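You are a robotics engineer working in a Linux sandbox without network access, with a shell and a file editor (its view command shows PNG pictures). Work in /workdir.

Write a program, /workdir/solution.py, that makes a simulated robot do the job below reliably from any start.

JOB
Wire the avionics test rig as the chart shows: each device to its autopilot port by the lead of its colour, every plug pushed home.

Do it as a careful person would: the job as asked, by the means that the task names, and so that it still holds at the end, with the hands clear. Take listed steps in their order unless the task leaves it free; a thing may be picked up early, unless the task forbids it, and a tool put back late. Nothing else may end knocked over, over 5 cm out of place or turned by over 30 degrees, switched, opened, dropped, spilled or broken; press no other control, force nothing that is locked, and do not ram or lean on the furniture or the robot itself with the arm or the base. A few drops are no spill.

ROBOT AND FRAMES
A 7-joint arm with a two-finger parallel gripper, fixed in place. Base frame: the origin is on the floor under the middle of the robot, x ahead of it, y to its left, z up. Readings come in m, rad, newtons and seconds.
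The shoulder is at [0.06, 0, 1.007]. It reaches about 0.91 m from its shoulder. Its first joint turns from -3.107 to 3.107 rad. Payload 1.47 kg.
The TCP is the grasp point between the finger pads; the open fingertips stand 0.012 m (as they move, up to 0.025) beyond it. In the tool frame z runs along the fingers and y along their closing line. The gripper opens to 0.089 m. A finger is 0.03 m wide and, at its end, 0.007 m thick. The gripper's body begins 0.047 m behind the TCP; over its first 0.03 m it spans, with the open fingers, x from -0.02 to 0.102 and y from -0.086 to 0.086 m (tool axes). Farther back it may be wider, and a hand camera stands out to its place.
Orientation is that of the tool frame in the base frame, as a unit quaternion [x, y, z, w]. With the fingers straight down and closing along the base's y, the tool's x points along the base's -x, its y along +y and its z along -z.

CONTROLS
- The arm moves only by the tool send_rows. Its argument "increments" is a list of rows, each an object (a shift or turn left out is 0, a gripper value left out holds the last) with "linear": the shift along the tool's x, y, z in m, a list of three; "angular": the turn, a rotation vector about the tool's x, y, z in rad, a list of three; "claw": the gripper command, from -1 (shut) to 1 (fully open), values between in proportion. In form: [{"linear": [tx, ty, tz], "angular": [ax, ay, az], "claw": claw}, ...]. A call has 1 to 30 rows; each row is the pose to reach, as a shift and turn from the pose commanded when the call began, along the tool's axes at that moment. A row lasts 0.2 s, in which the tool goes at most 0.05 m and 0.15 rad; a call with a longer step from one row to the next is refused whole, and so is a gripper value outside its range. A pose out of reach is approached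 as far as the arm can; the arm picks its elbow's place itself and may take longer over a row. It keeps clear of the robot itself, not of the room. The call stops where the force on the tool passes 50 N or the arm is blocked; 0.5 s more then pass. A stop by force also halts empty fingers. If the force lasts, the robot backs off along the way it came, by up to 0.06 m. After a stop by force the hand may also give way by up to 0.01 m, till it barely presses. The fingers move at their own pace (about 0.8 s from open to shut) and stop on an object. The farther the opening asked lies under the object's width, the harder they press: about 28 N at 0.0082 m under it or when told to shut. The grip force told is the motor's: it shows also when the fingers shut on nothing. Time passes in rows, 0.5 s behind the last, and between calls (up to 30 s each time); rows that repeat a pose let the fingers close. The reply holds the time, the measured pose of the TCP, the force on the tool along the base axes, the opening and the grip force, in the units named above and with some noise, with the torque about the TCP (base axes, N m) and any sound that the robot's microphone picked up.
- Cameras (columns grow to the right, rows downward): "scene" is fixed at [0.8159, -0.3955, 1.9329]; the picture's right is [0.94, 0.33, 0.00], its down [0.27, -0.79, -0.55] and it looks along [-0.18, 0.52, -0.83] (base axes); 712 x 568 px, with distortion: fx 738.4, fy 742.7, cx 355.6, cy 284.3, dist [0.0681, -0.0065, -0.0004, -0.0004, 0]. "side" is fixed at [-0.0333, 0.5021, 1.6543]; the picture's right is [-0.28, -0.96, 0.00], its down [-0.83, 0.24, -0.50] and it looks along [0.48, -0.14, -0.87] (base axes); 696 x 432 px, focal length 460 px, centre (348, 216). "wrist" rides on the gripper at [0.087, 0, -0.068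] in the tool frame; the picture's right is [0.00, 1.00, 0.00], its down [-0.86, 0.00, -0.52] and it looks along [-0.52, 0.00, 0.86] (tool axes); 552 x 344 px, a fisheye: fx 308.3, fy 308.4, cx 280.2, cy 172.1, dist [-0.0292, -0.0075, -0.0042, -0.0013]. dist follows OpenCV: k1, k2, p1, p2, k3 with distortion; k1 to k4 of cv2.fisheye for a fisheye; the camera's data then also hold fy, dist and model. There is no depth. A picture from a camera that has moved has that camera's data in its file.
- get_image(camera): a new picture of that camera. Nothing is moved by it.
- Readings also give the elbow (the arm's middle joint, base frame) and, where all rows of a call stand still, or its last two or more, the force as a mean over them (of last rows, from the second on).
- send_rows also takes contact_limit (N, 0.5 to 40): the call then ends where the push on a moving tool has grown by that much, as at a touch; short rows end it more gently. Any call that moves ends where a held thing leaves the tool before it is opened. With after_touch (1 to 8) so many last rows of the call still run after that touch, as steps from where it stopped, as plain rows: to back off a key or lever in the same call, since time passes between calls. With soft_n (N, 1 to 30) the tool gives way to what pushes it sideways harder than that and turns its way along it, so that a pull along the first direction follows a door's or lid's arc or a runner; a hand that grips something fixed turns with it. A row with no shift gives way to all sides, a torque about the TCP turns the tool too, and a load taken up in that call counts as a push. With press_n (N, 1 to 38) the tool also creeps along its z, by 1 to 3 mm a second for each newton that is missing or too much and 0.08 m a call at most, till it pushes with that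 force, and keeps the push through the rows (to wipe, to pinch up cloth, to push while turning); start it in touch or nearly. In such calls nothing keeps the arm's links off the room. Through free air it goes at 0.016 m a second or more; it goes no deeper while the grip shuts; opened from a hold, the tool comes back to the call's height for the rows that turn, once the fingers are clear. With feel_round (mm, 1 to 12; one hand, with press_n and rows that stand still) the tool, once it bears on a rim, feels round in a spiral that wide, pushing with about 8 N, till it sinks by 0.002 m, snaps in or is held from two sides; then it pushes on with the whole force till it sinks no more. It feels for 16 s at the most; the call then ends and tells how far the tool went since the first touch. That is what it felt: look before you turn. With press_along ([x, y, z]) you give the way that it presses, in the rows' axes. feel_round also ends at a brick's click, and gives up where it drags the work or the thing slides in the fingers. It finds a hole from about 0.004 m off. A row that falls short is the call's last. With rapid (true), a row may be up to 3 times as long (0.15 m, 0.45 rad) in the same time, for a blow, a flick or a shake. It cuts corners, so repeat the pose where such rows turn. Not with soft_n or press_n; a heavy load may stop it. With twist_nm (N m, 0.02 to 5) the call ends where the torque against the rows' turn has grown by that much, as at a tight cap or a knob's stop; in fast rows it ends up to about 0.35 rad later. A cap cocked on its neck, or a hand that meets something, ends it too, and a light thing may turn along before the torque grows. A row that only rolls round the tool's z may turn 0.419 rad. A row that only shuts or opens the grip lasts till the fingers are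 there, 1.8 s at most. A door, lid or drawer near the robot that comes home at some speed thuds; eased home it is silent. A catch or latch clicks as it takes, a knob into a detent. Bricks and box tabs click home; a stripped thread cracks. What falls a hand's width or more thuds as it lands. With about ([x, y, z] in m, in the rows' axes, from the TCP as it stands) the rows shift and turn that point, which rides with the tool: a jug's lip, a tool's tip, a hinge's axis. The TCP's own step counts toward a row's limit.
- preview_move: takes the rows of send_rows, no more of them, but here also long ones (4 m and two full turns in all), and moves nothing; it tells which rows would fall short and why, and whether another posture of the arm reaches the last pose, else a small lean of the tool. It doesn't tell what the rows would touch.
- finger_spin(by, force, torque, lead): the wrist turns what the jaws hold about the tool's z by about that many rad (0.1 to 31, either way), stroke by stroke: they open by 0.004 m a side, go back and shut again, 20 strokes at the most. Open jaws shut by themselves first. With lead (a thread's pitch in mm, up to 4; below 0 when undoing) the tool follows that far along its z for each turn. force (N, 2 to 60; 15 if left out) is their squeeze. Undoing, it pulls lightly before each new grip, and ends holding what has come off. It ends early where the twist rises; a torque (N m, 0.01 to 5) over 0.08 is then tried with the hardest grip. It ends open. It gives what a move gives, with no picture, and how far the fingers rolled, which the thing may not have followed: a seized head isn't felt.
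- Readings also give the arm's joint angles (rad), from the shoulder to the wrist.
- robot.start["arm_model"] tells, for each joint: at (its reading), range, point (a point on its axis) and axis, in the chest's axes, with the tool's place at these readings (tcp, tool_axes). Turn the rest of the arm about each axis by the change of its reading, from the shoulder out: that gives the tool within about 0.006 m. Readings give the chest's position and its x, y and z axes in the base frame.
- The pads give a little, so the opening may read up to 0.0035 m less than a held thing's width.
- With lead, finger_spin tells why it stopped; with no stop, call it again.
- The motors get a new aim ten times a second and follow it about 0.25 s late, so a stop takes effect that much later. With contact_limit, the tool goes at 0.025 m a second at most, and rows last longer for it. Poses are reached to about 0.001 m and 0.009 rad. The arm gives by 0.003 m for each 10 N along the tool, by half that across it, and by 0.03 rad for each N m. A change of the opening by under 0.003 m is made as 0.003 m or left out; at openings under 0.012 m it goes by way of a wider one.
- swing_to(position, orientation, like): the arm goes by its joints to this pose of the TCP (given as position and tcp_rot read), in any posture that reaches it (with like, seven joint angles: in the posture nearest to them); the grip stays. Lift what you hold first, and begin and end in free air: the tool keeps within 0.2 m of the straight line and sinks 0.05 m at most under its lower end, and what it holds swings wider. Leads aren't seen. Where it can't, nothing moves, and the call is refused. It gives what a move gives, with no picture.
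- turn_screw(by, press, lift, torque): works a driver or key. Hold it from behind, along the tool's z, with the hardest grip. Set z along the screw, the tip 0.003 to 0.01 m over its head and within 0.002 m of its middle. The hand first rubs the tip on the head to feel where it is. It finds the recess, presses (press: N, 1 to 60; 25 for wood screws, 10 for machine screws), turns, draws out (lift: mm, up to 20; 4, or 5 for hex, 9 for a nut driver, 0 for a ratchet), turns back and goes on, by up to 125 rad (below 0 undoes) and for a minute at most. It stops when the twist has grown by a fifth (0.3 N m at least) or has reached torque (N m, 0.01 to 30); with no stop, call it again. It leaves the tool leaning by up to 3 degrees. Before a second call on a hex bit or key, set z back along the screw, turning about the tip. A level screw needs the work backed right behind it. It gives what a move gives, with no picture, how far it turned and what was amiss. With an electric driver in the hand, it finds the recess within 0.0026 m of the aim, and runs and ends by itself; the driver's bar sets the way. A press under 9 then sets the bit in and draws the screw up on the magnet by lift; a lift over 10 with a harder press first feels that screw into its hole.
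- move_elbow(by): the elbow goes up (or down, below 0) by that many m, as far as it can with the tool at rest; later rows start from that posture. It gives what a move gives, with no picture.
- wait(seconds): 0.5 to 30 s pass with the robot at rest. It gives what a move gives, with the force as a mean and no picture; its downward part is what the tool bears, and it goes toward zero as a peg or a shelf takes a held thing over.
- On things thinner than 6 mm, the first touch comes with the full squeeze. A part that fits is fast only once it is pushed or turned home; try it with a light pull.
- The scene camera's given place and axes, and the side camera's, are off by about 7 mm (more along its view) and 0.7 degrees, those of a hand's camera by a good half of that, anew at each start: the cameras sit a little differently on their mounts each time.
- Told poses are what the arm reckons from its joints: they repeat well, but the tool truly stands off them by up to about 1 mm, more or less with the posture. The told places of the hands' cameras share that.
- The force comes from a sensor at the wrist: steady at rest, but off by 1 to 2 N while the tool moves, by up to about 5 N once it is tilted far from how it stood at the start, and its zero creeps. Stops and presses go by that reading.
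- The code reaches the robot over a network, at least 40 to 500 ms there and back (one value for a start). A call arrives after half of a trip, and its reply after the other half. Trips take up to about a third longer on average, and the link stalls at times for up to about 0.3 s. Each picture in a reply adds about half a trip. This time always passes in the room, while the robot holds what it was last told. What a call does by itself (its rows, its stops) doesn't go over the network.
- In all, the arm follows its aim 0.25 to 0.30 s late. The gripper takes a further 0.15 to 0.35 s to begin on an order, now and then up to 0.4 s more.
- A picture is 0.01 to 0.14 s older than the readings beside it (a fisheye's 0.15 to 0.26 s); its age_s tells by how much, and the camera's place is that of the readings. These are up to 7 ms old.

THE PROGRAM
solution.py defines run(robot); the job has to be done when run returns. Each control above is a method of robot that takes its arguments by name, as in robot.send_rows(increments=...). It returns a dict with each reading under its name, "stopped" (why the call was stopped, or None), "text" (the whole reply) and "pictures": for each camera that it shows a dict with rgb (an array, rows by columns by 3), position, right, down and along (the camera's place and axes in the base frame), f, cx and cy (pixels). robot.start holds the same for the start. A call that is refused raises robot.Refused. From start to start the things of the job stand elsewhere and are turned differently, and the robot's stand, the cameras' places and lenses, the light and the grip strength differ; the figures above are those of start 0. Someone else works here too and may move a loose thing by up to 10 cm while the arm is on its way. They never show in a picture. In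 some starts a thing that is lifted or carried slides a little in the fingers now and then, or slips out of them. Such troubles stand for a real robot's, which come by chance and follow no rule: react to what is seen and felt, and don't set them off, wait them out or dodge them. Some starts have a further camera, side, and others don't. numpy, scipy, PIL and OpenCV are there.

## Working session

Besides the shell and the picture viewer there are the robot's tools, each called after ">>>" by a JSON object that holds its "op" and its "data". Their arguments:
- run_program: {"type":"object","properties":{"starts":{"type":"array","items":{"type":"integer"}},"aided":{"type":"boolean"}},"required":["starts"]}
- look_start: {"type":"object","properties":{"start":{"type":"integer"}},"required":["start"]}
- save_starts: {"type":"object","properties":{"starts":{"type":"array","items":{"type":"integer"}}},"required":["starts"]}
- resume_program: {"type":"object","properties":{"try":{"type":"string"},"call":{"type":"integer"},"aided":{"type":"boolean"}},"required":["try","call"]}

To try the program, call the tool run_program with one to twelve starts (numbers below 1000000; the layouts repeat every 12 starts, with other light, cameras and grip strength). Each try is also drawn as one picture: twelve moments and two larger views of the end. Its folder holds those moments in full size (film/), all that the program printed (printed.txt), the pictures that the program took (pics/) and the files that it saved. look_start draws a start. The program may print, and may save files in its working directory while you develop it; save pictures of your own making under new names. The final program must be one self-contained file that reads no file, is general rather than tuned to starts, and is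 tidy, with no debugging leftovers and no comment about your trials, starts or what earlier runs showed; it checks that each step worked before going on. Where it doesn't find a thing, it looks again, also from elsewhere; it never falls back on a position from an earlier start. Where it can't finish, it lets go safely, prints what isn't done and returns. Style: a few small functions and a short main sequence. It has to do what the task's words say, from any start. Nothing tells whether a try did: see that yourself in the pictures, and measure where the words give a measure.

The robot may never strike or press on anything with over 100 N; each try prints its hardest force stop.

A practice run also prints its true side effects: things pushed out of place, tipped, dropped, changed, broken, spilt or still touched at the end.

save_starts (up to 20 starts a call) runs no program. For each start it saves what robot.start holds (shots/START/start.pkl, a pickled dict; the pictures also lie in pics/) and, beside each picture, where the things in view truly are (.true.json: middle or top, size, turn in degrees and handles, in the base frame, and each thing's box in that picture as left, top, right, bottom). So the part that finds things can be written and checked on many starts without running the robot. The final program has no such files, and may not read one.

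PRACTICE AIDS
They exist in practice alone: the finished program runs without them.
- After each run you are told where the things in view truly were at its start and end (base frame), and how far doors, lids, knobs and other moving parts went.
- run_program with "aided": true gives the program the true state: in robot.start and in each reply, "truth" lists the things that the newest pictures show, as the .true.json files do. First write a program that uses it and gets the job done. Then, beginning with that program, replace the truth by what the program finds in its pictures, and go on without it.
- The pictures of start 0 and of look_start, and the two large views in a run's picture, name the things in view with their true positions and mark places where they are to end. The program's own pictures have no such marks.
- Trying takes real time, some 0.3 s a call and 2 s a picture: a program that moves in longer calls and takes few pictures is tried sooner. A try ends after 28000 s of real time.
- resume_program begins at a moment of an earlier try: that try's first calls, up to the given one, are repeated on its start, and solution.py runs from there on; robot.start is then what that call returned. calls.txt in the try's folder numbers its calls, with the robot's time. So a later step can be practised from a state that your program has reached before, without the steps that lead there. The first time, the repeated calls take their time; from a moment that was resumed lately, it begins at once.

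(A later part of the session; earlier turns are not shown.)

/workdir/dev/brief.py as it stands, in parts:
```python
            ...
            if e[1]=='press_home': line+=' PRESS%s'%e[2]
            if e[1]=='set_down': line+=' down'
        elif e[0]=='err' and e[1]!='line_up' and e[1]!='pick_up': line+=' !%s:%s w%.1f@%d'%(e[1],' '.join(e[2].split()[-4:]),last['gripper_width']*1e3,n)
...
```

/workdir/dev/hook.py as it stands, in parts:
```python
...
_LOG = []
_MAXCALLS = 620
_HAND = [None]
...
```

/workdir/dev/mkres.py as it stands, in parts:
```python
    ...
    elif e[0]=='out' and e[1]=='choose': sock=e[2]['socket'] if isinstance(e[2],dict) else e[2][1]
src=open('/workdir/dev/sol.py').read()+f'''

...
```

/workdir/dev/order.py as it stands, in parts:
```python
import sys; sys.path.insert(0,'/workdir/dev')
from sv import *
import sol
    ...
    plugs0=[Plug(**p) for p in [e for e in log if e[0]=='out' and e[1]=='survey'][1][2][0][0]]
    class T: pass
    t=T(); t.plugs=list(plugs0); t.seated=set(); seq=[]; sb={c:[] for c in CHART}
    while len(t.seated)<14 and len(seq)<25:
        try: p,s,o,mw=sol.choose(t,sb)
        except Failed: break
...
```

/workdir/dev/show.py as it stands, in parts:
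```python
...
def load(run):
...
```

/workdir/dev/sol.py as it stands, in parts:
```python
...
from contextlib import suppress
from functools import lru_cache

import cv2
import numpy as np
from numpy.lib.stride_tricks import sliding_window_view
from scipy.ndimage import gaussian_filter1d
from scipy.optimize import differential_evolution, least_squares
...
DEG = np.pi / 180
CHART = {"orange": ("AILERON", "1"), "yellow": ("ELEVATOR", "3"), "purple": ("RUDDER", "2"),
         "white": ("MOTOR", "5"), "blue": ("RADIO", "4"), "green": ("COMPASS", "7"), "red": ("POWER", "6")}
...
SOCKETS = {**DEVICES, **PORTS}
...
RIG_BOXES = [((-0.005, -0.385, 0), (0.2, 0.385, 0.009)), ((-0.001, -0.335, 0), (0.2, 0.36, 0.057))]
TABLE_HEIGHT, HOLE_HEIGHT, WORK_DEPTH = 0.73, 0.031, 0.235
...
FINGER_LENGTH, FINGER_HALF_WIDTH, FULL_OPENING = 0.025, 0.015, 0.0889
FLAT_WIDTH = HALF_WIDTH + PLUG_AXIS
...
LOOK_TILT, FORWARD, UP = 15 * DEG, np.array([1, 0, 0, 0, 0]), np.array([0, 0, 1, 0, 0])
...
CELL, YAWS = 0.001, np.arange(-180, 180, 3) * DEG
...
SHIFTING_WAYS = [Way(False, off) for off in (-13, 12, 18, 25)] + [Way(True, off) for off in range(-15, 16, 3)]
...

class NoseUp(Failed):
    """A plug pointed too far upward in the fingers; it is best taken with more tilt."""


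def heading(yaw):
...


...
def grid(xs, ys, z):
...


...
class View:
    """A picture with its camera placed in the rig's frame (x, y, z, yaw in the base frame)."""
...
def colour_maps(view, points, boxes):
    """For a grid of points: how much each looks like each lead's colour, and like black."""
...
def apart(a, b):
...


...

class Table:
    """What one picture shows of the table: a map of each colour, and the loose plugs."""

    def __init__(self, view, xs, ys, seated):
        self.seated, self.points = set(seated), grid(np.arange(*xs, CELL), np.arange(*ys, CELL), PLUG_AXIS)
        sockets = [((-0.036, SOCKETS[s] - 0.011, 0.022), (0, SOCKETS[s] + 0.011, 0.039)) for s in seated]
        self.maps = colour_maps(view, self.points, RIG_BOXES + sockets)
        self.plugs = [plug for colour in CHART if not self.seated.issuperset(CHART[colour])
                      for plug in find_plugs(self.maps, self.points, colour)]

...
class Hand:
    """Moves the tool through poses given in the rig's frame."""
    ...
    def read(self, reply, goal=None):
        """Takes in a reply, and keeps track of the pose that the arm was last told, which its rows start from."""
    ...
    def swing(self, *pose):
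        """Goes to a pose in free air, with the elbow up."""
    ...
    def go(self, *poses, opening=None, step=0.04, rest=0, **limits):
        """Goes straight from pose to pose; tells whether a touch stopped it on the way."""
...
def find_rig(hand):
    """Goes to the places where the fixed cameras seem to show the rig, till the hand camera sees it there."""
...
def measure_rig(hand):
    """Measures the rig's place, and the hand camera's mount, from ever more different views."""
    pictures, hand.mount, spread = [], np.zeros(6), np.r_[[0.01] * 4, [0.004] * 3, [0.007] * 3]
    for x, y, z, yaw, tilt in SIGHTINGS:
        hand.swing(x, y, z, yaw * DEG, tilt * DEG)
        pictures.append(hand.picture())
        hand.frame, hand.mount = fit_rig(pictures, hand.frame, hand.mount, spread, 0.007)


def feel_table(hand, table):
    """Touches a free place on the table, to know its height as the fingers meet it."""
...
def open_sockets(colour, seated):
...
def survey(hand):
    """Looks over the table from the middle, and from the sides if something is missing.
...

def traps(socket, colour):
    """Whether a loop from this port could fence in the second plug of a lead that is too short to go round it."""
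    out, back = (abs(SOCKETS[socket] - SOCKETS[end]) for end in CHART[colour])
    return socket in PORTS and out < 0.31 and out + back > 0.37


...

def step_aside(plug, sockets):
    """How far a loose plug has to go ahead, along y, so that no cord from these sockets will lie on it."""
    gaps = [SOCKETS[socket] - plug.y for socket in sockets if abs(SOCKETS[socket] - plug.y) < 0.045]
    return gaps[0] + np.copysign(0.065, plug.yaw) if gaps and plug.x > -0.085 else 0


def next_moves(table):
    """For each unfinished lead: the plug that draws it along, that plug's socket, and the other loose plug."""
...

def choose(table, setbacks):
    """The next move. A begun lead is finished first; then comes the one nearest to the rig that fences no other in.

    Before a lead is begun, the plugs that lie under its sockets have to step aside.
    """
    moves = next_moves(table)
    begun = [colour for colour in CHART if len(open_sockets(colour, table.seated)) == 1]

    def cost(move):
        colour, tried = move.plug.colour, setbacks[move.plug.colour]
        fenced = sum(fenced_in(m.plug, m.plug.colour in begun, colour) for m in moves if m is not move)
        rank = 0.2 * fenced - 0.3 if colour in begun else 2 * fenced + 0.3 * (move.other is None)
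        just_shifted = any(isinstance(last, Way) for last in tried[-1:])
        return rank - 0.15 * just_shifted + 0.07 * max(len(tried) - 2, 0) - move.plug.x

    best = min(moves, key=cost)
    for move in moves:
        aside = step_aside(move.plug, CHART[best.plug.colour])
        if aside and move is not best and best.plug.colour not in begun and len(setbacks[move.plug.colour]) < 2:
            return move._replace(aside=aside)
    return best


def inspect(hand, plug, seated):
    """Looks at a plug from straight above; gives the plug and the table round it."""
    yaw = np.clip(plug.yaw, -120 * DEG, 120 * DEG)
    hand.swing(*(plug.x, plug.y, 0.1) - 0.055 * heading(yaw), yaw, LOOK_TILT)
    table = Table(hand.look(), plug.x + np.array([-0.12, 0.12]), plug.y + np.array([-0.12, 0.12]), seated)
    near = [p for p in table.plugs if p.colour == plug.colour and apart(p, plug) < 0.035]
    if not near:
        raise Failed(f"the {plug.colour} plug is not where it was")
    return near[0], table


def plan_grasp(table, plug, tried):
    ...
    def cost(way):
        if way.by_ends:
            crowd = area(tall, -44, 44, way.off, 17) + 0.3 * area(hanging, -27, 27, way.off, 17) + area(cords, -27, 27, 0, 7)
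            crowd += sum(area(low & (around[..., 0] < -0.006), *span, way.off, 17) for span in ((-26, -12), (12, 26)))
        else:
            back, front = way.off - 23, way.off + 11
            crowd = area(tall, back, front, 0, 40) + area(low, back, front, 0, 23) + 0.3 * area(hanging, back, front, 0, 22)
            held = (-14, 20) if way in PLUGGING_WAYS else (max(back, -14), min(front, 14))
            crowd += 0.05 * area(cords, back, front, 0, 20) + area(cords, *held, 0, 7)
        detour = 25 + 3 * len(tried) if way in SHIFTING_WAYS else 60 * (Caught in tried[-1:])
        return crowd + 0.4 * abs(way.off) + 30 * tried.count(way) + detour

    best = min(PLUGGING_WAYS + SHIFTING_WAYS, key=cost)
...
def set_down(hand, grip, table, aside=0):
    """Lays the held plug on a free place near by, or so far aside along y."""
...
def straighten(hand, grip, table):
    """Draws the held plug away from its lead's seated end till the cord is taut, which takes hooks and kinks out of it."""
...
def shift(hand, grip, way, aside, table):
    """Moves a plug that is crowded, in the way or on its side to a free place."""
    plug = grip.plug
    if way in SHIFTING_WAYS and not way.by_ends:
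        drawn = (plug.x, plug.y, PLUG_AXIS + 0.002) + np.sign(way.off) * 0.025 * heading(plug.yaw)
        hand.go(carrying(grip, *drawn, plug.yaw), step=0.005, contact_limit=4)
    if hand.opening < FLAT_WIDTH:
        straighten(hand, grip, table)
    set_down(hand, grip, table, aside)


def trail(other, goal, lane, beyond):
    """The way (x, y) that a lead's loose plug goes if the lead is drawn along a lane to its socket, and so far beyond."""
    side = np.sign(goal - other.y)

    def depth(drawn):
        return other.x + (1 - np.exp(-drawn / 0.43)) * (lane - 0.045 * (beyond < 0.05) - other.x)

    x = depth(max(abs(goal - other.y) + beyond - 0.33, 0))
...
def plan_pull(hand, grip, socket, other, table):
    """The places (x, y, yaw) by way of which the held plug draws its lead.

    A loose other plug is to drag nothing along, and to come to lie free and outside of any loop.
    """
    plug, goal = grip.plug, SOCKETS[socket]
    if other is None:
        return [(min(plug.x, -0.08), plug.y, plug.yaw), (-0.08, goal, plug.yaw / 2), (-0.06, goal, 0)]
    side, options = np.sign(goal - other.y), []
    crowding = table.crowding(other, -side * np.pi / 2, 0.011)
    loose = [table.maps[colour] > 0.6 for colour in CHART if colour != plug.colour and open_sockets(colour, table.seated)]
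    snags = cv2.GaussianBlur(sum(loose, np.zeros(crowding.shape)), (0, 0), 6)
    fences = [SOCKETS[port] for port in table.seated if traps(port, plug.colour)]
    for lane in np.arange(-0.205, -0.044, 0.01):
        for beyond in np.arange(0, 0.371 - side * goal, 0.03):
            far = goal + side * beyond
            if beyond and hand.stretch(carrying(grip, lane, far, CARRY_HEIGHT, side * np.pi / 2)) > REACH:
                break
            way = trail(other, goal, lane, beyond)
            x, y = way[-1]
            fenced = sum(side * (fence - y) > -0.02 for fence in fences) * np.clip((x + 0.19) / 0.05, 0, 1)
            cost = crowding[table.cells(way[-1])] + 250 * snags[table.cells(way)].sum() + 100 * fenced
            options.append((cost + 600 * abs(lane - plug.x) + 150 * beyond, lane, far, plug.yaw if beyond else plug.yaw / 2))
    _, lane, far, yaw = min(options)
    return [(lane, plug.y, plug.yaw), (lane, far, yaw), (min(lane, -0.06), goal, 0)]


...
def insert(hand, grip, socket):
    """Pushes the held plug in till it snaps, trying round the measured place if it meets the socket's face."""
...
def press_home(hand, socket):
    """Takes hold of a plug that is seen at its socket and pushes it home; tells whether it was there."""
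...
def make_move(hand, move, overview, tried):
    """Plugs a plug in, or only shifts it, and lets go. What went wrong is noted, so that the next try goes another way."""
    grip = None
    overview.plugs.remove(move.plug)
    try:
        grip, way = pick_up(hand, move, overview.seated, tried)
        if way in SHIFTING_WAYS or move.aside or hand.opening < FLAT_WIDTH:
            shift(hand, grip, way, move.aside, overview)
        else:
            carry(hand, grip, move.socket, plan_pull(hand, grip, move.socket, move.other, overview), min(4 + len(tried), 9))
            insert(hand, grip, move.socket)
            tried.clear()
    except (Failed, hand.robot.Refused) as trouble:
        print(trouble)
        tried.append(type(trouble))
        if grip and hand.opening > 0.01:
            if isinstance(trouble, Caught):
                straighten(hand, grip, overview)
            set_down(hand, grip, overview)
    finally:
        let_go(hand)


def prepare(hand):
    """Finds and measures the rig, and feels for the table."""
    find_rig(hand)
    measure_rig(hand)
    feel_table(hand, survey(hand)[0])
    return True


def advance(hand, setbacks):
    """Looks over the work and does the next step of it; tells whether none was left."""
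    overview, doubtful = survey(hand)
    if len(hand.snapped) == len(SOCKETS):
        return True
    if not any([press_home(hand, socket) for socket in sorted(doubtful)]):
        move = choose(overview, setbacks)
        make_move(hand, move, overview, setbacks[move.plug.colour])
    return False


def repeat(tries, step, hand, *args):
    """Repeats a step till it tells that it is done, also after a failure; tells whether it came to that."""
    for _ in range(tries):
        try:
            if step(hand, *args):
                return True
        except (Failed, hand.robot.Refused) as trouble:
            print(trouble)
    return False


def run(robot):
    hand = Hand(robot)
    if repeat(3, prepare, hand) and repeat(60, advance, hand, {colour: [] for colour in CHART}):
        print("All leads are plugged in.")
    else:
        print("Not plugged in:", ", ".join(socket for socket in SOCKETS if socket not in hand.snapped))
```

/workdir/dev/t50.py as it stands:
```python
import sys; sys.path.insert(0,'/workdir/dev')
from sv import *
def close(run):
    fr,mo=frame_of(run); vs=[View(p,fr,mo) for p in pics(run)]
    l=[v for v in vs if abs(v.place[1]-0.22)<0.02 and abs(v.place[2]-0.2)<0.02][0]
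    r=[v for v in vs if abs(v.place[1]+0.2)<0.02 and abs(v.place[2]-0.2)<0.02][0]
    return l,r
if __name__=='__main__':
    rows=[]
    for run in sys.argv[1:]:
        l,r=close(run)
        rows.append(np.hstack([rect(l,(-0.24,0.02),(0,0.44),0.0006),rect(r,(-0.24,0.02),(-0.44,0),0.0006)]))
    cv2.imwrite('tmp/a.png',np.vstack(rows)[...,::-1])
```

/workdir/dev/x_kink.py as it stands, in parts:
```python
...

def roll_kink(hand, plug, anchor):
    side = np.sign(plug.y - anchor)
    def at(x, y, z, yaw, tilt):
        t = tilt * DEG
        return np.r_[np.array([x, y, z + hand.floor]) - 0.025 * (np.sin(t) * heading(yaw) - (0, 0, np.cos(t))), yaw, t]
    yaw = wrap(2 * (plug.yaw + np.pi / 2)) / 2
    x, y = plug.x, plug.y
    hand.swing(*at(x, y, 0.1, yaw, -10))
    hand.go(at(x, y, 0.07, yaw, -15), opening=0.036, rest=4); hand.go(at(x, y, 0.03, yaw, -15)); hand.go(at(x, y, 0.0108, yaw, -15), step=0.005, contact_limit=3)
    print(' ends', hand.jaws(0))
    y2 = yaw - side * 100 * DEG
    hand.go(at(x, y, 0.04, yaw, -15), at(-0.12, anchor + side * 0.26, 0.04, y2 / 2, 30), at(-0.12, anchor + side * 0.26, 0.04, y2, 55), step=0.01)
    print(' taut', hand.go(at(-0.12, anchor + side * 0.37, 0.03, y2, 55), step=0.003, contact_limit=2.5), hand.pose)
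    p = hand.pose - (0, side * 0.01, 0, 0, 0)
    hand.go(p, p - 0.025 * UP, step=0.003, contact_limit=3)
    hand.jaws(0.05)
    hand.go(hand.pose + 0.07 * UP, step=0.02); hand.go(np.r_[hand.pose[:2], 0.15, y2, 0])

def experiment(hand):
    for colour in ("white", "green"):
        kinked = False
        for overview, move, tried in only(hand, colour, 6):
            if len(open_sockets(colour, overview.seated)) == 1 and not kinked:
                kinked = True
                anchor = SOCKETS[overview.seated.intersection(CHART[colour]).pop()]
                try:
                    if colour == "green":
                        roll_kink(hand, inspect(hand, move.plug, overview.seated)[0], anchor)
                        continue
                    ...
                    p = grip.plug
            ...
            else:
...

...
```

View /workdir/tmp/a.png

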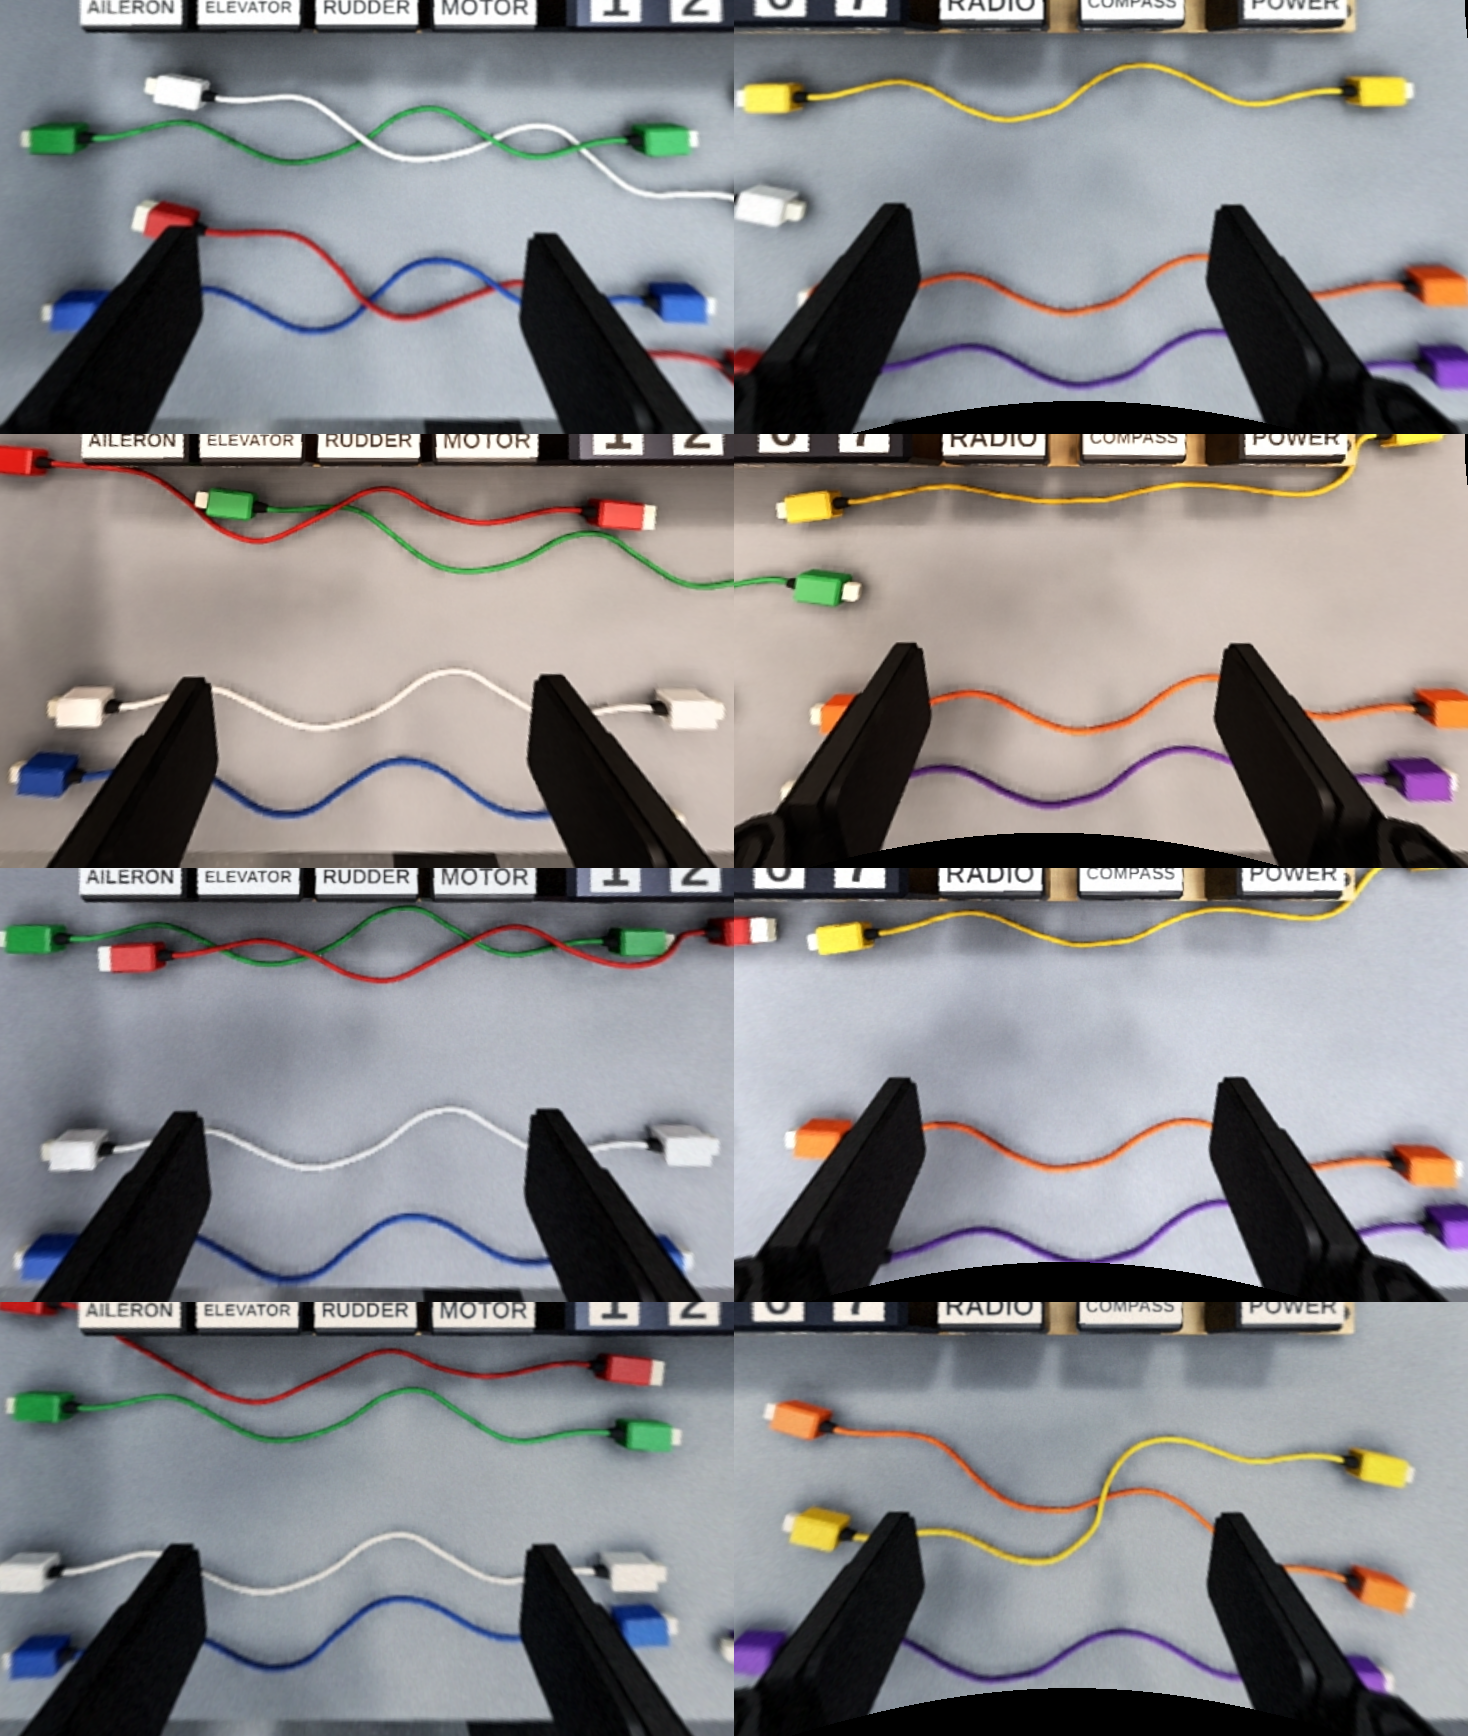

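```bash
cd /workdir; cat > dev/t51.py <<'E'
import sys,os; sys.path.insert(0,'/workdir/dev')
from t50 import *
from itertools import permutations
from scipy.ndimage import maximum_filter
def overlaps(views, thr=0.5, near=5, span=31, size=40):
    cuts = dict.fromkeys(permutations(CHART, 2), 0)
    for view in views:
        points = grid(np.arange(-WORK_DEPTH, 0, CELL), view.place[1] + np.arange(-0.15, 0.15, CELL), 0.003)
        maps, cords = colour_maps(view, points, RIG_BOXES), {}
        for colour in CHART:
            mask = np.uint8(maps[colour] > thr)
            bodies = cv2.dilate(cv2.erode(mask, np.ones((8, 8))), np.ones((17, 17)))
            _, pieces, stats, _ = cv2.connectedComponentsWithStats(mask & (1 - bodies))
            cords[colour] = pieces * (stats[pieces, cv2.CC_STAT_AREA] > size)
        for upper, lower in cuts:
            ends = cords[lower] * maximum_filter(cords[upper] > 0, near)
            cut = (ends > 0) & (ends < maximum_filter(ends, span))
            cuts[upper, lower] = abs(points[cut, 1]).max(initial=cuts[upper, lower])
    return cuts
from concurrent.futures import ProcessPoolExecutor
def one(run):
    try: vs=close(run)
    except Exception as e: return None
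    return [overlaps(vs,**kw) for kw in KW]
KW=[{},dict(thr=0.7),dict(thr=0.35),dict(near=7),dict(span=41)]
if __name__=='__main__':
    runs=sorted([r for r in os.listdir('runs') if r[:3] in('009','010','012','013','022','023','025')],key=lambda r:(int(r.split('start')[1])%12,r))
    truth={2:{('white','green'),('red','blue')},7:{('red','green')},8:{('red','green')},9:{('blue','white')},10:{('yellow','orange')}}
    bad=np.zeros(len(KW)); n=0
    with ProcessPoolExecutor(4) as ex:
        for r,cs in zip(runs,ex.map(one,runs)):
            if cs is None: continue
            n+=1; L=int(r.split('start')[1])%12
            ok=[{p for p in c if c[p]>c[p[::-1]]}==truth.get(L,set()) for c in cs]; bad+=~np.array(ok)
            if not all(ok) or L in(2,9): print(L,r,np.array(ok)*1,' '.join('%s>%s%.0f'%(a[0],b[0],1e3*v) for (a,b),v in cs[0].items() if v))
    print(n,bad)
E
time python dev/t51.py
```

```text
1 023_start49 [1 1 0 0 0] 
2 009_start2 [1 1 1 1 1] w>g227 g>w148 r>b225
2 012_start14 [1 1 1 1 1] w>g227 b>r148 g>w147 r>b225
2 022_start38 [1 1 1 1 1] w>g226 b>r148 g>w149 r>b224
2 023_start50 [1 1 1 1 1] w>g226 b>r148 g>w148 r>b225
2 025_start14 [1 1 1 1 1] w>g227 b>r148 g>w148 r>b225
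2 025_start2 [1 1 1 1 1] w>g227 b>r149 g>w148 r>b225
3 009_start3 [0 0 0 0 0] r>o140
3 023_start51 [1 1 0 1 1] 
6 010_start6 [0 0 0 0 0] r>o156
6 013_start30 [0 0 0 0 0] r>o139
6 025_start6 [0 0 0 0 0] r>o160
7 023_start55 [0 0 1 0 1] 
8 022_start44 [0 0 0 0 0] o>y152 r>g264
9 009_start9 [0 0 0 0 0] b>w280 r>o162
9 010_start9 [1 1 1 1 1] b>w278
9 012_start21 [0 0 0 0 0] b>w280 r>o158
9 013_start33 [1 1 1 1 1] b>w279
9 022_start45 [0 0 1 1 0] 
9 023_start57 [1 1 1 1 1] b>w246
9 025_start21 [0 0 0 0 0] b>w247 r>o159
9 025_start9 [1 1 1 1 1] b>w279
81 [10. 10. 10. 10. 10.]
real	1m21.303s
user	2m26.513s
sys	0m10.697s
```

```bash
cd /workdir; python - <<'E'
s=open('dev/t51.py').read()
s=s.replace("> size)","> size) * ((mask & (1 - bodies)).sum() > tot)").replace("size=40)","size=40, tot=400)")
s=s.replace("KW=[{},dict(thr=0.7),dict(thr=0.35),dict(near=7),dict(span=41)]","KW=[dict(near=7,span=41),dict(near=7,span=51),dict(near=7,span=41,size=100,tot=0),dict(near=7,span=41,size=70,tot=0),dict(near=9,span=45)]")
s=s.replace(" or L in(2,9)","")
open('dev/t51.py','w').write(s)
E
time python dev/t51.py
```

```text
1 023_start49 [0 0 1 1 0] p>w175
3 012_start15 [1 1 1 1 0] 
7 009_start7 [1 1 0 1 1] r>g235
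7 010_start7 [1 1 0 1 1] r>g235
7 022_start43 [1 1 0 1 1] r>g234
7 023_start55 [1 1 0 1 1] r>g233
8 022_start44 [0 0 1 1 0] o>y155 r>g265
8 025_start8 [1 1 1 1 0] r>g309
9 009_start9 [1 1 0 0 1] b>w280
9 012_start21 [1 1 1 0 1] b>w280
9 025_start21 [1 1 1 0 1] b>w249
81 [2. 2. 5. 3. 4.]
real	1m20.098s
user	2m26.060s
sys	0m9.261s
```

```bash
cd /workdir; python - <<'E'
s=open('dev/t51.py').read()
import re
s=re.sub(r"KW=\[.*\]","KW=[dict(near=7,span=41,size=70,tot=400),dict(near=7,span=41,size=60,tot=400),dict(near=7,span=41,size=70,tot=300),dict(near=7,span=41,size=80,tot=400)]",s)
open('dev/t51.py','w').write(s)
E
time python dev/t51.py
```

```text
81 [0. 0. 0. 0.]
real	1m11.896s
user	2m10.230s
sys	0m9.208s
```

```bash
cd /workdir; python - <<'E'
s=open('dev/sol.py').read()
def rep(a,b,n=1):
    global s
    assert s.count(a)==n,(a,s.count(a))
    s=s.replace(a,b)
rep("from functools import lru_cache\n","from functools import lru_cache\nfrom itertools import permutations\n")
rep("import gaussian_filter1d","import gaussian_filter1d, maximum_filter")
rep('''class NoseUp(Failed):''','''class OnSide(Failed):
    """A plug lies on its narrow side; if that lasts, it has to be rolled over."""


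class NoseUp(Failed):''')
rep('''class Table:
''','''def cord_pieces(shares):
    """Numbers the unbroken pieces of cord in the map of a colour, leaving out plugs and specks."""
    mask = np.uint8(shares > 0.5)
    mask &= 1 - cv2.dilate(cv2.erode(mask, np.ones((8, 8))), np.ones((17, 17)))
    _, pieces, stats, _ = cv2.connectedComponentsWithStats(mask)
    return pieces * (stats[pieces, cv2.CC_STAT_AREA] > 70) * (mask.sum() > 400)


def find_covers(views):
    """For each lead, the leads that lie across it. Where two cross more than once, the outermost crossing counts."""
    outermost = dict.fromkeys(permutations(CHART, 2), 0)
    for view in views:
        points = grid(np.arange(-WORK_DEPTH, 0, CELL), view.place[1] + np.arange(-0.15, 0.15, CELL), 0.003)
        cords = {colour: cord_pieces(shares) for colour, shares in colour_maps(view, points, RIG_BOXES).items()}
        for upper, lower in outermost:
            ends = cords[lower] * maximum_filter(cords[upper] > 0, 7)
            cut = (ends > 0) & (ends < maximum_filter(ends, 41))
            outermost[upper, lower] = abs(points[cut, 1]).max(initial=outermost[upper, lower])
    return {b: [a for a in CHART if a != b and outermost[a, b] > outermost[b, a]] for b in CHART}


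class Table:
''')
rep('''    """Measures the rig's place, and the hand camera's mount, from ever more different views."""''',
    '''    """Measures the rig's place, and the hand camera's mount, from ever more different views; gives these views."""''')
rep('''spread, 0.007)

''','''spread, 0.007)
    return [View(picture, hand.frame, hand.mount) for picture in pictures]

''')
a=s.index('def traps('); b=s.index('def step_aside')
s=s[:a]+'''def span(colour):
    return sorted(SOCKETS[socket] for socket in CHART[colour])


def traps(loop, colour, dragged=False):
    """Whether one lead's loop, which can be dragged a little way, could fence in another that is too short to go round it."""
    fence = np.clip(SOCKETS[CHART[colour][0]], *span(loop))
    out, back = (abs(fence - SOCKETS[end]) for end in CHART[colour])
    return out < 0.31 + 0.025 * dragged and out + back > 0.37


def fenced_in(plug, begun, colour):
    """Whether a loose plug's lead could no longer be finished once the lead of this colour is."""
    right, left = span(colour)
    depth = 0.26 - 0.45 * (left - right)
    return traps(colour, plug.colour, right < plug.y < left) and (begun or plug.x > -depth)


'''+s[b:]
a=s.index('def choose('); b=s.index('def inspect')
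s=s[:a]+'''def choose(table, covers, setbacks):
    """The next move. A begun lead is finished first; then comes the one nearest to the rig that is under no loose
    lead and fences none in.

    Plugs that crowd it, or lie under its sockets, step aside first; a lead with an end out of sight is drawn forth.
    """
    moves = next_moves(table)
    begun = [colour for colour in CHART if len(open_sockets(colour, table.seated)) == 1]

    def cost(move):
        colour, tried = move.plug.colour, setbacks[move.plug.colour]
        fenced = sum(fenced_in(m.plug, m.plug.colour in begun, colour) for m in moves if m is not move)
        covered = any(m.plug.colour in covers[colour] for m in moves)
        rank = 0.2 * fenced - 0.3 if colour in begun else fenced + covered + 0.3 * (move.other is None)
        just_shifted = any(isinstance(last, Way) for last in tried[-1:])
        return rank - 0.15 * just_shifted + 0.07 * max(len(tried) - 2, 0) + abs(move.plug.x + 0.045)

    best = min(moves, key=cost)
    moves.remove(best)
    plug, tries = best.plug, len(setbacks[best.plug.colour])
    for move in moves:
        aside, turns = step_aside(move.plug, CHART[plug.colour]), len(setbacks[move.plug.colour])
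        if aside and plug.colour not in begun and turns < 2:
            return move._replace(aside=aside)
        if apart(move.plug, plug) < 0.045 and tries > turns + 1:
            return move._replace(aside=np.copysign(0.035, move.plug.y - plug.y))
    if best.other is None and plug.colour not in begun and tries < 3:
        return best._replace(aside=np.copysign(0.08, plug.yaw))
    return best


'''+s[b:]
rep('''    hand.swing(*(plug.x, plug.y, 0.1) - 0.055 * heading(yaw), yaw, LOOK_TILT)
''','''    pose = np.r_[(plug.x, plug.y, 0.1) - 0.055 * heading(yaw), yaw, LOOK_TILT]
    try:
        hand.swing(*pose)
    except hand.robot.Refused:
        hand.go(pose + 0.1 * UP, pose)
''')
rep('''        detour = 25 + 3 * len(tried) if way in SHIFTING_WAYS else 60 * (Caught in tried[-1:])
''','''        detour = 25 + 3 * len(tried) if way in SHIFTING_WAYS else 60 * (Caught in tried[-1:])
        detour += 150 * (OnSide in tried[-1:] and tried.count(OnSide) > 1 and not way.by_ends)
''')
rep('''    """Moves a plug that is crowded, in the way or on its side to a free place."""''','''    """Moves a plug that is crowded or in the way to a free place."""''')
rep('''    if hand.opening < FLAT_WIDTH:
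        straighten(hand, grip, table)
    set_down(hand, grip, table, aside)
''','''    set_down(hand, grip, table, aside)


def roll_over(hand):
    """Rolls a plug that is held by its ends till it would tip over, and lowers it to the table."""
    above = hand.pose + 0.025 * UP
    rolled = np.r_[above[:3] - FINGER_LENGTH * heading(above[3]), above[3], 58 * DEG]
    hand.go(above, rolled, step=0.01)
    hand.go(rolled - 0.045 * UP, step=0.005, contact_limit=3)
''')
rep('''    fences = [SOCKETS[port] for port in table.seated if traps(port, plug.colour)]''',
    '''    fences = [SOCKETS[port] for loop, (_, port) in CHART.items() if port in table.seated and traps(loop, plug.colour)]''')
rep('''        if way in SHIFTING_WAYS or move.aside or hand.opening < FLAT_WIDTH:
            shift(''','''        if hand.opening < FLAT_WIDTH:
            raise OnSide(f"the {grip.plug.colour} plug lies on its side")
        if way.by_ends and OnSide in tried[-2:]:
            roll_over(hand)
        elif way in SHIFTING_WAYS or move.aside:
            shift(''')
rep('''            if isinstance(trouble, Caught):
                straighten(hand, grip, overview)
            set_down(hand, grip, overview)''','''            if isinstance(trouble, (Caught, OnSide)):
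                straighten(hand, grip, overview)
            set_down(hand, grip, overview, move.aside)''')
a=s.index('def prepare(')
s=s[:a]+'''def prepare(hand):
    """Finds and measures the rig, and feels for the table; tells which leads lie across which."""
    find_rig(hand)
    views = measure_rig(hand)
    feel_table(hand, survey(hand)[0])
    return find_covers([view for view in views if abs(view.place[1]) > 0.15])


def advance(hand, covers, setbacks):
    """Looks over the work and does the next step of it; tells whether none was left."""
    overview, doubtful = survey(hand)
    if len(hand.snapped) == len(SOCKETS):
        return True
    if not any([press_home(hand, socket) for socket in sorted(doubtful)]):
        move = choose(overview, covers, setbacks)
        make_move(hand, move, overview, setbacks[move.plug.colour])
    return False


def repeat(tries, step, hand, *args):
    """Repeats a step till it gives a result, also after a failure."""
    for _ in range(tries):
        try:
            result = step(hand, *args)
            if result:
                return result
        except (Failed, hand.robot.Refused) as trouble:
            print(trouble)
    return None


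def run(robot):
    hand = Hand(robot)
    covers = repeat(3, prepare, hand)
    if covers and repeat(60, advance, hand, covers, {colour: [] for colour in CHART}):
        print("All leads are plugged in.")
    else:
        print("Not plugged in:", ", ".join(socket for socket in SOCKETS if socket not in hand.snapped))
'''
open('dev/sol.py','w').write(s)
o=open('dev/order.py').read()
o=o.replace("sol.choose(t,sb)","sol.choose(t,cov,sb)").replace("    class T: pass","    cov=sol.find_covers(close('023_start%d'%n)); print({k:v for k,v in cov.items() if v},end=' ')\n    class T: pass").replace("from sv import *","from t50 import *")
open('dev/order.py','w').write(o)
E
python dev/order.py; python - <<'E'
import sys; sys.path.insert(0,'/workdir/dev')
from sol import *
print([(a,b,traps(a,b)) for a,b in permutations(CHART,2) if traps(a,b,True)])
E
```

```text
{} 0 COM 7 (y) ELE 3 POW 6 AIL 1 5 MOT RUD 2 RAD 4
{} 1 (o+32) COM 7 AIL 1 POW 6 ELE 3 5 MOT RAD 4 RUD 2
{'blue': ['red'], 'green': ['white']} 2 (y+55) 5 MOT COM 7 ELE 3 RUD 2 POW 6 AIL 1 RAD 4
{} 3 (y+23) (g) COM 7 ELE 3 POW 6 AIL 1 5 MOT RUD 2 RAD 4
{} 4 (g) COM 7 (y) ELE 3 POW 6 5 MOT AIL 1 RAD 4 RUD 2
{} 5 COM 7 (r-87) ELE 3 POW 6 AIL 1 5 MOT RUD 2 RAD 4
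{} 6 (y+31) (g) COM 7 ELE 3 POW 6 5 MOT AIL 1 RAD 4 RUD 2
{'green': ['red']} 7 (y+43) (g-81) (r) POW 6 COM 7 ELE 3 5 MOT AIL 1 RUD 2 RAD 4
{'green': ['red']} 8 (y+63) (r) POW 6 (g) COM 7 ELE 3 AIL 1 5 MOT RAD 4 RUD 2
{'white': ['blue']} 9 COM 7 ELE 3 POW 6 RUD 2 RAD 4 5 MOT AIL 1
{'orange': ['yellow']} 10 COM 7 (o+35) (r) POW 6 (o+108) ELE 3 AIL 1 5 MOT RAD 4 RUD 2
{} 11 (g) COM 7 (r-33) ELE 3 POW 6 AIL 1 5 MOT RAD 4 RUD 2
[('orange', 'blue', np.True_), ('yellow', 'green', np.True_), ('purple', 'green', np.True_), ('blue', 'orange', np.False_), ('green', 'purple', np.False_), ('red', 'purple', np.True_)]
```

```bash
cd /workdir; python - <<'E'
s=open('dev/sol.py').read()
a='''        fenced = sum(fenced_in(m.plug, m.plug.colour in begun, colour) for m in moves if m is not move)
'''
b='''        fenced = sum(3 * max(map(abs, span(m.plug.colour))) for m in moves
                     if m is not move and fenced_in(m.plug, m.plug.colour in begun, colour))
'''
assert a in s; open('dev/sol.py','w').write(s.replace(a,b))
E
python dev/order.py; ls runs/025_start2/pics | head -5; for r in 025_start2 025_start14 013_start26 022_start38 023_start50 025_start9 025_start21 025_start10 012_start22 025_start1 012_start13 010_start2 012_start14; do python -c "
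import json;d=json.load(open('runs/$r/pics/000_scene.json'));print('$r',d['position'],d['f'])"; done
```

```text
{} 0 COM 7 (y) ELE 3 POW 6 AIL 1 5 MOT RUD 2 RAD 4
{} 1 (o+32) COM 7 AIL 1 POW 6 ELE 3 5 MOT RAD 4 RUD 2
{'blue': ['red'], 'green': ['white']} 2 (y+55) 5 MOT COM 7 ELE 3 RUD 2 POW 6 AIL 1 RAD 4
{} 3 (y+23) (g) COM 7 ELE 3 POW 6 AIL 1 5 MOT RUD 2 RAD 4
{} 4 (g) COM 7 (y) ELE 3 POW 6 5 MOT AIL 1 RAD 4 RUD 2
{} 5 COM 7 (r-87) ELE 3 POW 6 AIL 1 5 MOT RUD 2 RAD 4
{} 6 (y+31) (g) COM 7 ELE 3 POW 6 5 MOT AIL 1 RAD 4 RUD 2
{'green': ['red']} 7 (y+43) (g-81) (r) POW 6 COM 7 ELE 3 5 MOT AIL 1 RUD 2 RAD 4
{'green': ['red']} 8 (y+63) (r) POW 6 (g) COM 7 ELE 3 AIL 1 5 MOT RAD 4 RUD 2
{'white': ['blue']} 9 COM 7 ELE 3 POW 6 RUD 2 AIL 1 RAD 4 5 MOT
{'orange': ['yellow']} 10 COM 7 (o+35) (r) POW 6 (o+108) ELE 3 AIL 1 5 MOT RAD 4 RUD 2
{} 11 (g) COM 7 (r-33) ELE 3 POW 6 AIL 1 5 MOT RAD 4 RUD 2
000_scene.json
000_scene.png
000_side.json
000_side.png
000_wrist.json
025_start2 [0.4472, -0.6452, 1.6072] 462.5
025_start14 [0.0421, 0.5704, 1.3593] 591.9
013_start26 [0.1208, 0.6151, 1.3802] 625.7
022_start38 [0.3526, -1.0561, 1.6591] 720.0
023_start50 [0.2666, -0.676, 1.5204] 508.5
025_start9 [0.2276, -0.5273, 1.645] 529.6
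025_start21 [0.2256, -0.6369, 1.5594] 552.3
025_start10 [-0.4124, -0.2539, 1.4654] 602.5
012_start22 [-0.4251, -0.3357, 1.4472] 638.4
025_start1 [0.888, -0.3867, 1.5141] 533.5
012_start13 [0.7386, -0.5978, 1.8783] 747.8
010_start2 [0.4472, -0.6452, 1.6072] 462.5
012_start14 [0.0421, 0.5704, 1.3593] 591.9
```

```bash
cd /workdir; python - <<'E'
k=open('dev/x_kink.py').read()
rk=k[k.index('def roll_kink'):k.index('def experiment')]
open('dev/x_var.py','w').write('\n'+rk+'''
VAR = {}
VARS = {591.9: dict(order="white green yellow red blue orange purple", lane={"red": -0.2}),
        625.7: dict(order="white green yellow orange blue red purple", lane={"blue": -0.105}, between=True),
        720.0: dict(order="white green yellow red orange blue purple", inward="red"),
        508.5: dict(order="green yellow white red orange blue purple"),
        552.3: dict(order="green yellow red orange blue white purple"),
        638.4: dict(order="green yellow red orange white blue purple"),
        533.5: dict(kink="green"), 747.8: dict(kink="red")}
_choose0, _pull0, _free0, _advance0, _fenced0 = choose, plan_pull, Table.free_place, advance, fenced_in
def fenced_in(*a): return False if "order" in VAR else _fenced0(*a)
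def choose(table, covers, setbacks):
    if "order" not in VAR: return _choose0(table, covers, setbacks)
    target = next((c for c in VAR["order"].split() if open_sockets(c, table.seated)), None)
    moves = {m.plug.colour: m for m in next_moves(table)}
    if VAR.get("between") and target == "blue" and len(open_sockets("blue", table.seated)) == 1 and "red" in moves and len(setbacks["red"]) < 5:
        return moves["red"]
    if VAR.get("inward") == target and "blue" in moves:
        VAR["inward"], VAR["dx"] = None, 0.05
        return moves["blue"]._replace(aside=0.001)
    return _choose0(table, {c: [] if c == target or len(setbacks[target]) > 5 else [target] for c in CHART}, setbacks)
def _free(self, plug, x, y, yaw):
    dx = VAR.pop("dx", 0)
    return (x + dx, y) if dx else _free0(self, plug, x, y, yaw)
Table.free_place = _free
def plan_pull(hand, grip, socket, other, table):
    lane = VAR.get("lane", {}).pop(grip.plug.colour, None)
    if lane is None: return _pull0(hand, grip, socket, other, table)
    print("planned", _pull0(hand, grip, socket, other, table)[1])
    return [(lane, grip.plug.y, grip.plug.yaw), (lane, SOCKETS[socket], grip.plug.yaw / 2), (lane, SOCKETS[socket], 0)]
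def advance(hand, covers, setbacks):
    colour = VAR.get("kink")
    if colour and len(hand.snapped.intersection(CHART[colour])) == 1:
        VAR["kink"] = None
        overview, _ = survey(hand)
        move = [m for m in next_moves(overview) if m.plug.colour == colour][0]
        roll_kink(hand, inspect(hand, move.plug, overview.seated)[0], SOCKETS[overview.seated.intersection(CHART[colour]).pop()])
    return _advance0(hand, covers, setbacks)
_run0 = run
def run(robot):
    VAR.update(VARS.get(round(robot.start["pictures"]["scene"]["f"], 1), {}))
    print(VAR)
    _run0(robot)
''')
E
sed -i 's/_MAXCALLS = 620/_MAXCALLS = 470/; s/for _n in .straighten /for _n in '"'"'roll_over find_covers straighten /' dev/hook.py; grep -n "for _n" dev/hook.py
sed -i "s/            if e\[1\]=='set_down': line+=' down'/            if e[1]=='set_down': line+=' down'\n            if e[1]=='roll_over': line+=' ROLL'\n            if e[1]=='find_covers': line+=' '+str({k:v for k,v in e[2].items() if v})/" dev/brief.py
cat dev/sol.py dev/x_var.py dev/hook.py > solution.py; python -c "
import sys; sys.path.insert(0,'/workdir'); import solution; print('ok')"; cat dev/mock.py | head -60
```

```text
43:for _n in 'roll_over find_covers straighten find_rig fit_rig measure_rig feel_table survey choose inspect take plan_pull set_down carry insert let_go plan_grasp pick_up press_home line_up find_held_plug'.split(): _trace(_n)
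ok
"""smoke test: a kinematic fake robot that replays logged pictures"""
import sys,time; sys.path.insert(0,'/workdir/dev')
from pv import *
import sol
log=load('009_start8'); st=pickle.load(open('/workdir/shots/8/start.pkl','rb'))
class R:
    start=st
    class Refused(Exception): pass
    def __init__(s): s.p=np.array(st['position']); s.r=Rotation.from_quat(st['tcp_rot']); s.w=0.088; s.pics=[]; s.hold=0.016
    def rep(s,**k): return dict(position=s.p,tcp_rot=s.r.as_quat(),gripper_width=s.w,stopped=None,text='',**k)
    def swing_to(s,position,orientation,like): s.p=np.array(position); s.r=Rotation.from_quat(orientation); return s.rep()
    def send_rows(s,increments,**k):
        assert len(increments)<=30
        L=np.array([[0,0,0]]+[r.get('linear',[0,0,0]) for r in increments]); assert np.linalg.norm(np.diff(L,axis=0),axis=1).max()<0.05
        r=increments[-1]; s.p=s.p+s.r.apply(r.get('linear',[0,0,0])); s.r=s.r*Rotation.from_rotvec(r.get('angular',[0,0,0]))
        if 'claw' in r: s.w=(r['claw']+1)/2*0.0889 or max(s.w-0.01,0)
        return s.rep(heard='snap')
    def get_image(s,camera): return {'pictures':{camera:s.pics.pop(0)}}
r=R(); h=Hand(r); _,_,p,(h.frame,h.mount)=pic(log,44)
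r.pics=[p,p,p]+[pic(log,47)[2]]*3
t=time.time(); ov=survey(h,set()); print('survey',time.time()-t); r.pics=[pic(log,47)[2]]*3
t=time.time(); feel_table(h,ov); print('feel',time.time()-t)
sb={c:[] for c in CHART}; print(choose(ov,sb))
sol.choose=lambda *a:([p for p in ov.plugs if p.colour=='yellow' and p.y>-0.2][0],'ELEVATOR',[p for p in ov.plugs if p.colour=='yellow' and p.y<-0.2][0])
r.pics=[pic(log,47)[2],pic(log,55)[2]]
t=time.time(); print(plug_one(h,ov,sb),time.time()-t)
# grasp plans in the crowded cases
for run,n in (('1',128),('2',154),('4',208),('5',40),('6',98),('8',29),('8',17),('8',83),('8',219),('9',79),('10',146),('11',66),('7',169),('2',47),('2',65),('10',48),('10',67),('10',219),('4',71),('9',61)):
    lg=load('009_start'+run); i,n,p,fm=pic(lg,n); e=[e for e in lg[:i] if e[0]=='in' and e[1]=='inspect'][-1]; pl=Plug(**e[2][1]); seated=e[2][2]
    tb=Table(View(p,*fm),pl.x+np.array([-0.12,0.12]),pl.y+np.array([-0.12,0.12]),seated); pl=[q for q in tb.plugs if q.colour==pl.colour][0]
    print(run,n,pl.colour,plan_grasp(tb,pl,[]))
r.pics=[pic(log,34)[2]]*3; pl=Plug('yellow',-0.021,-0.068,1.7,1)
try: pick_up(h,pl,'ELEVATOR',ov,[])
except Failed as e: print(e)
```

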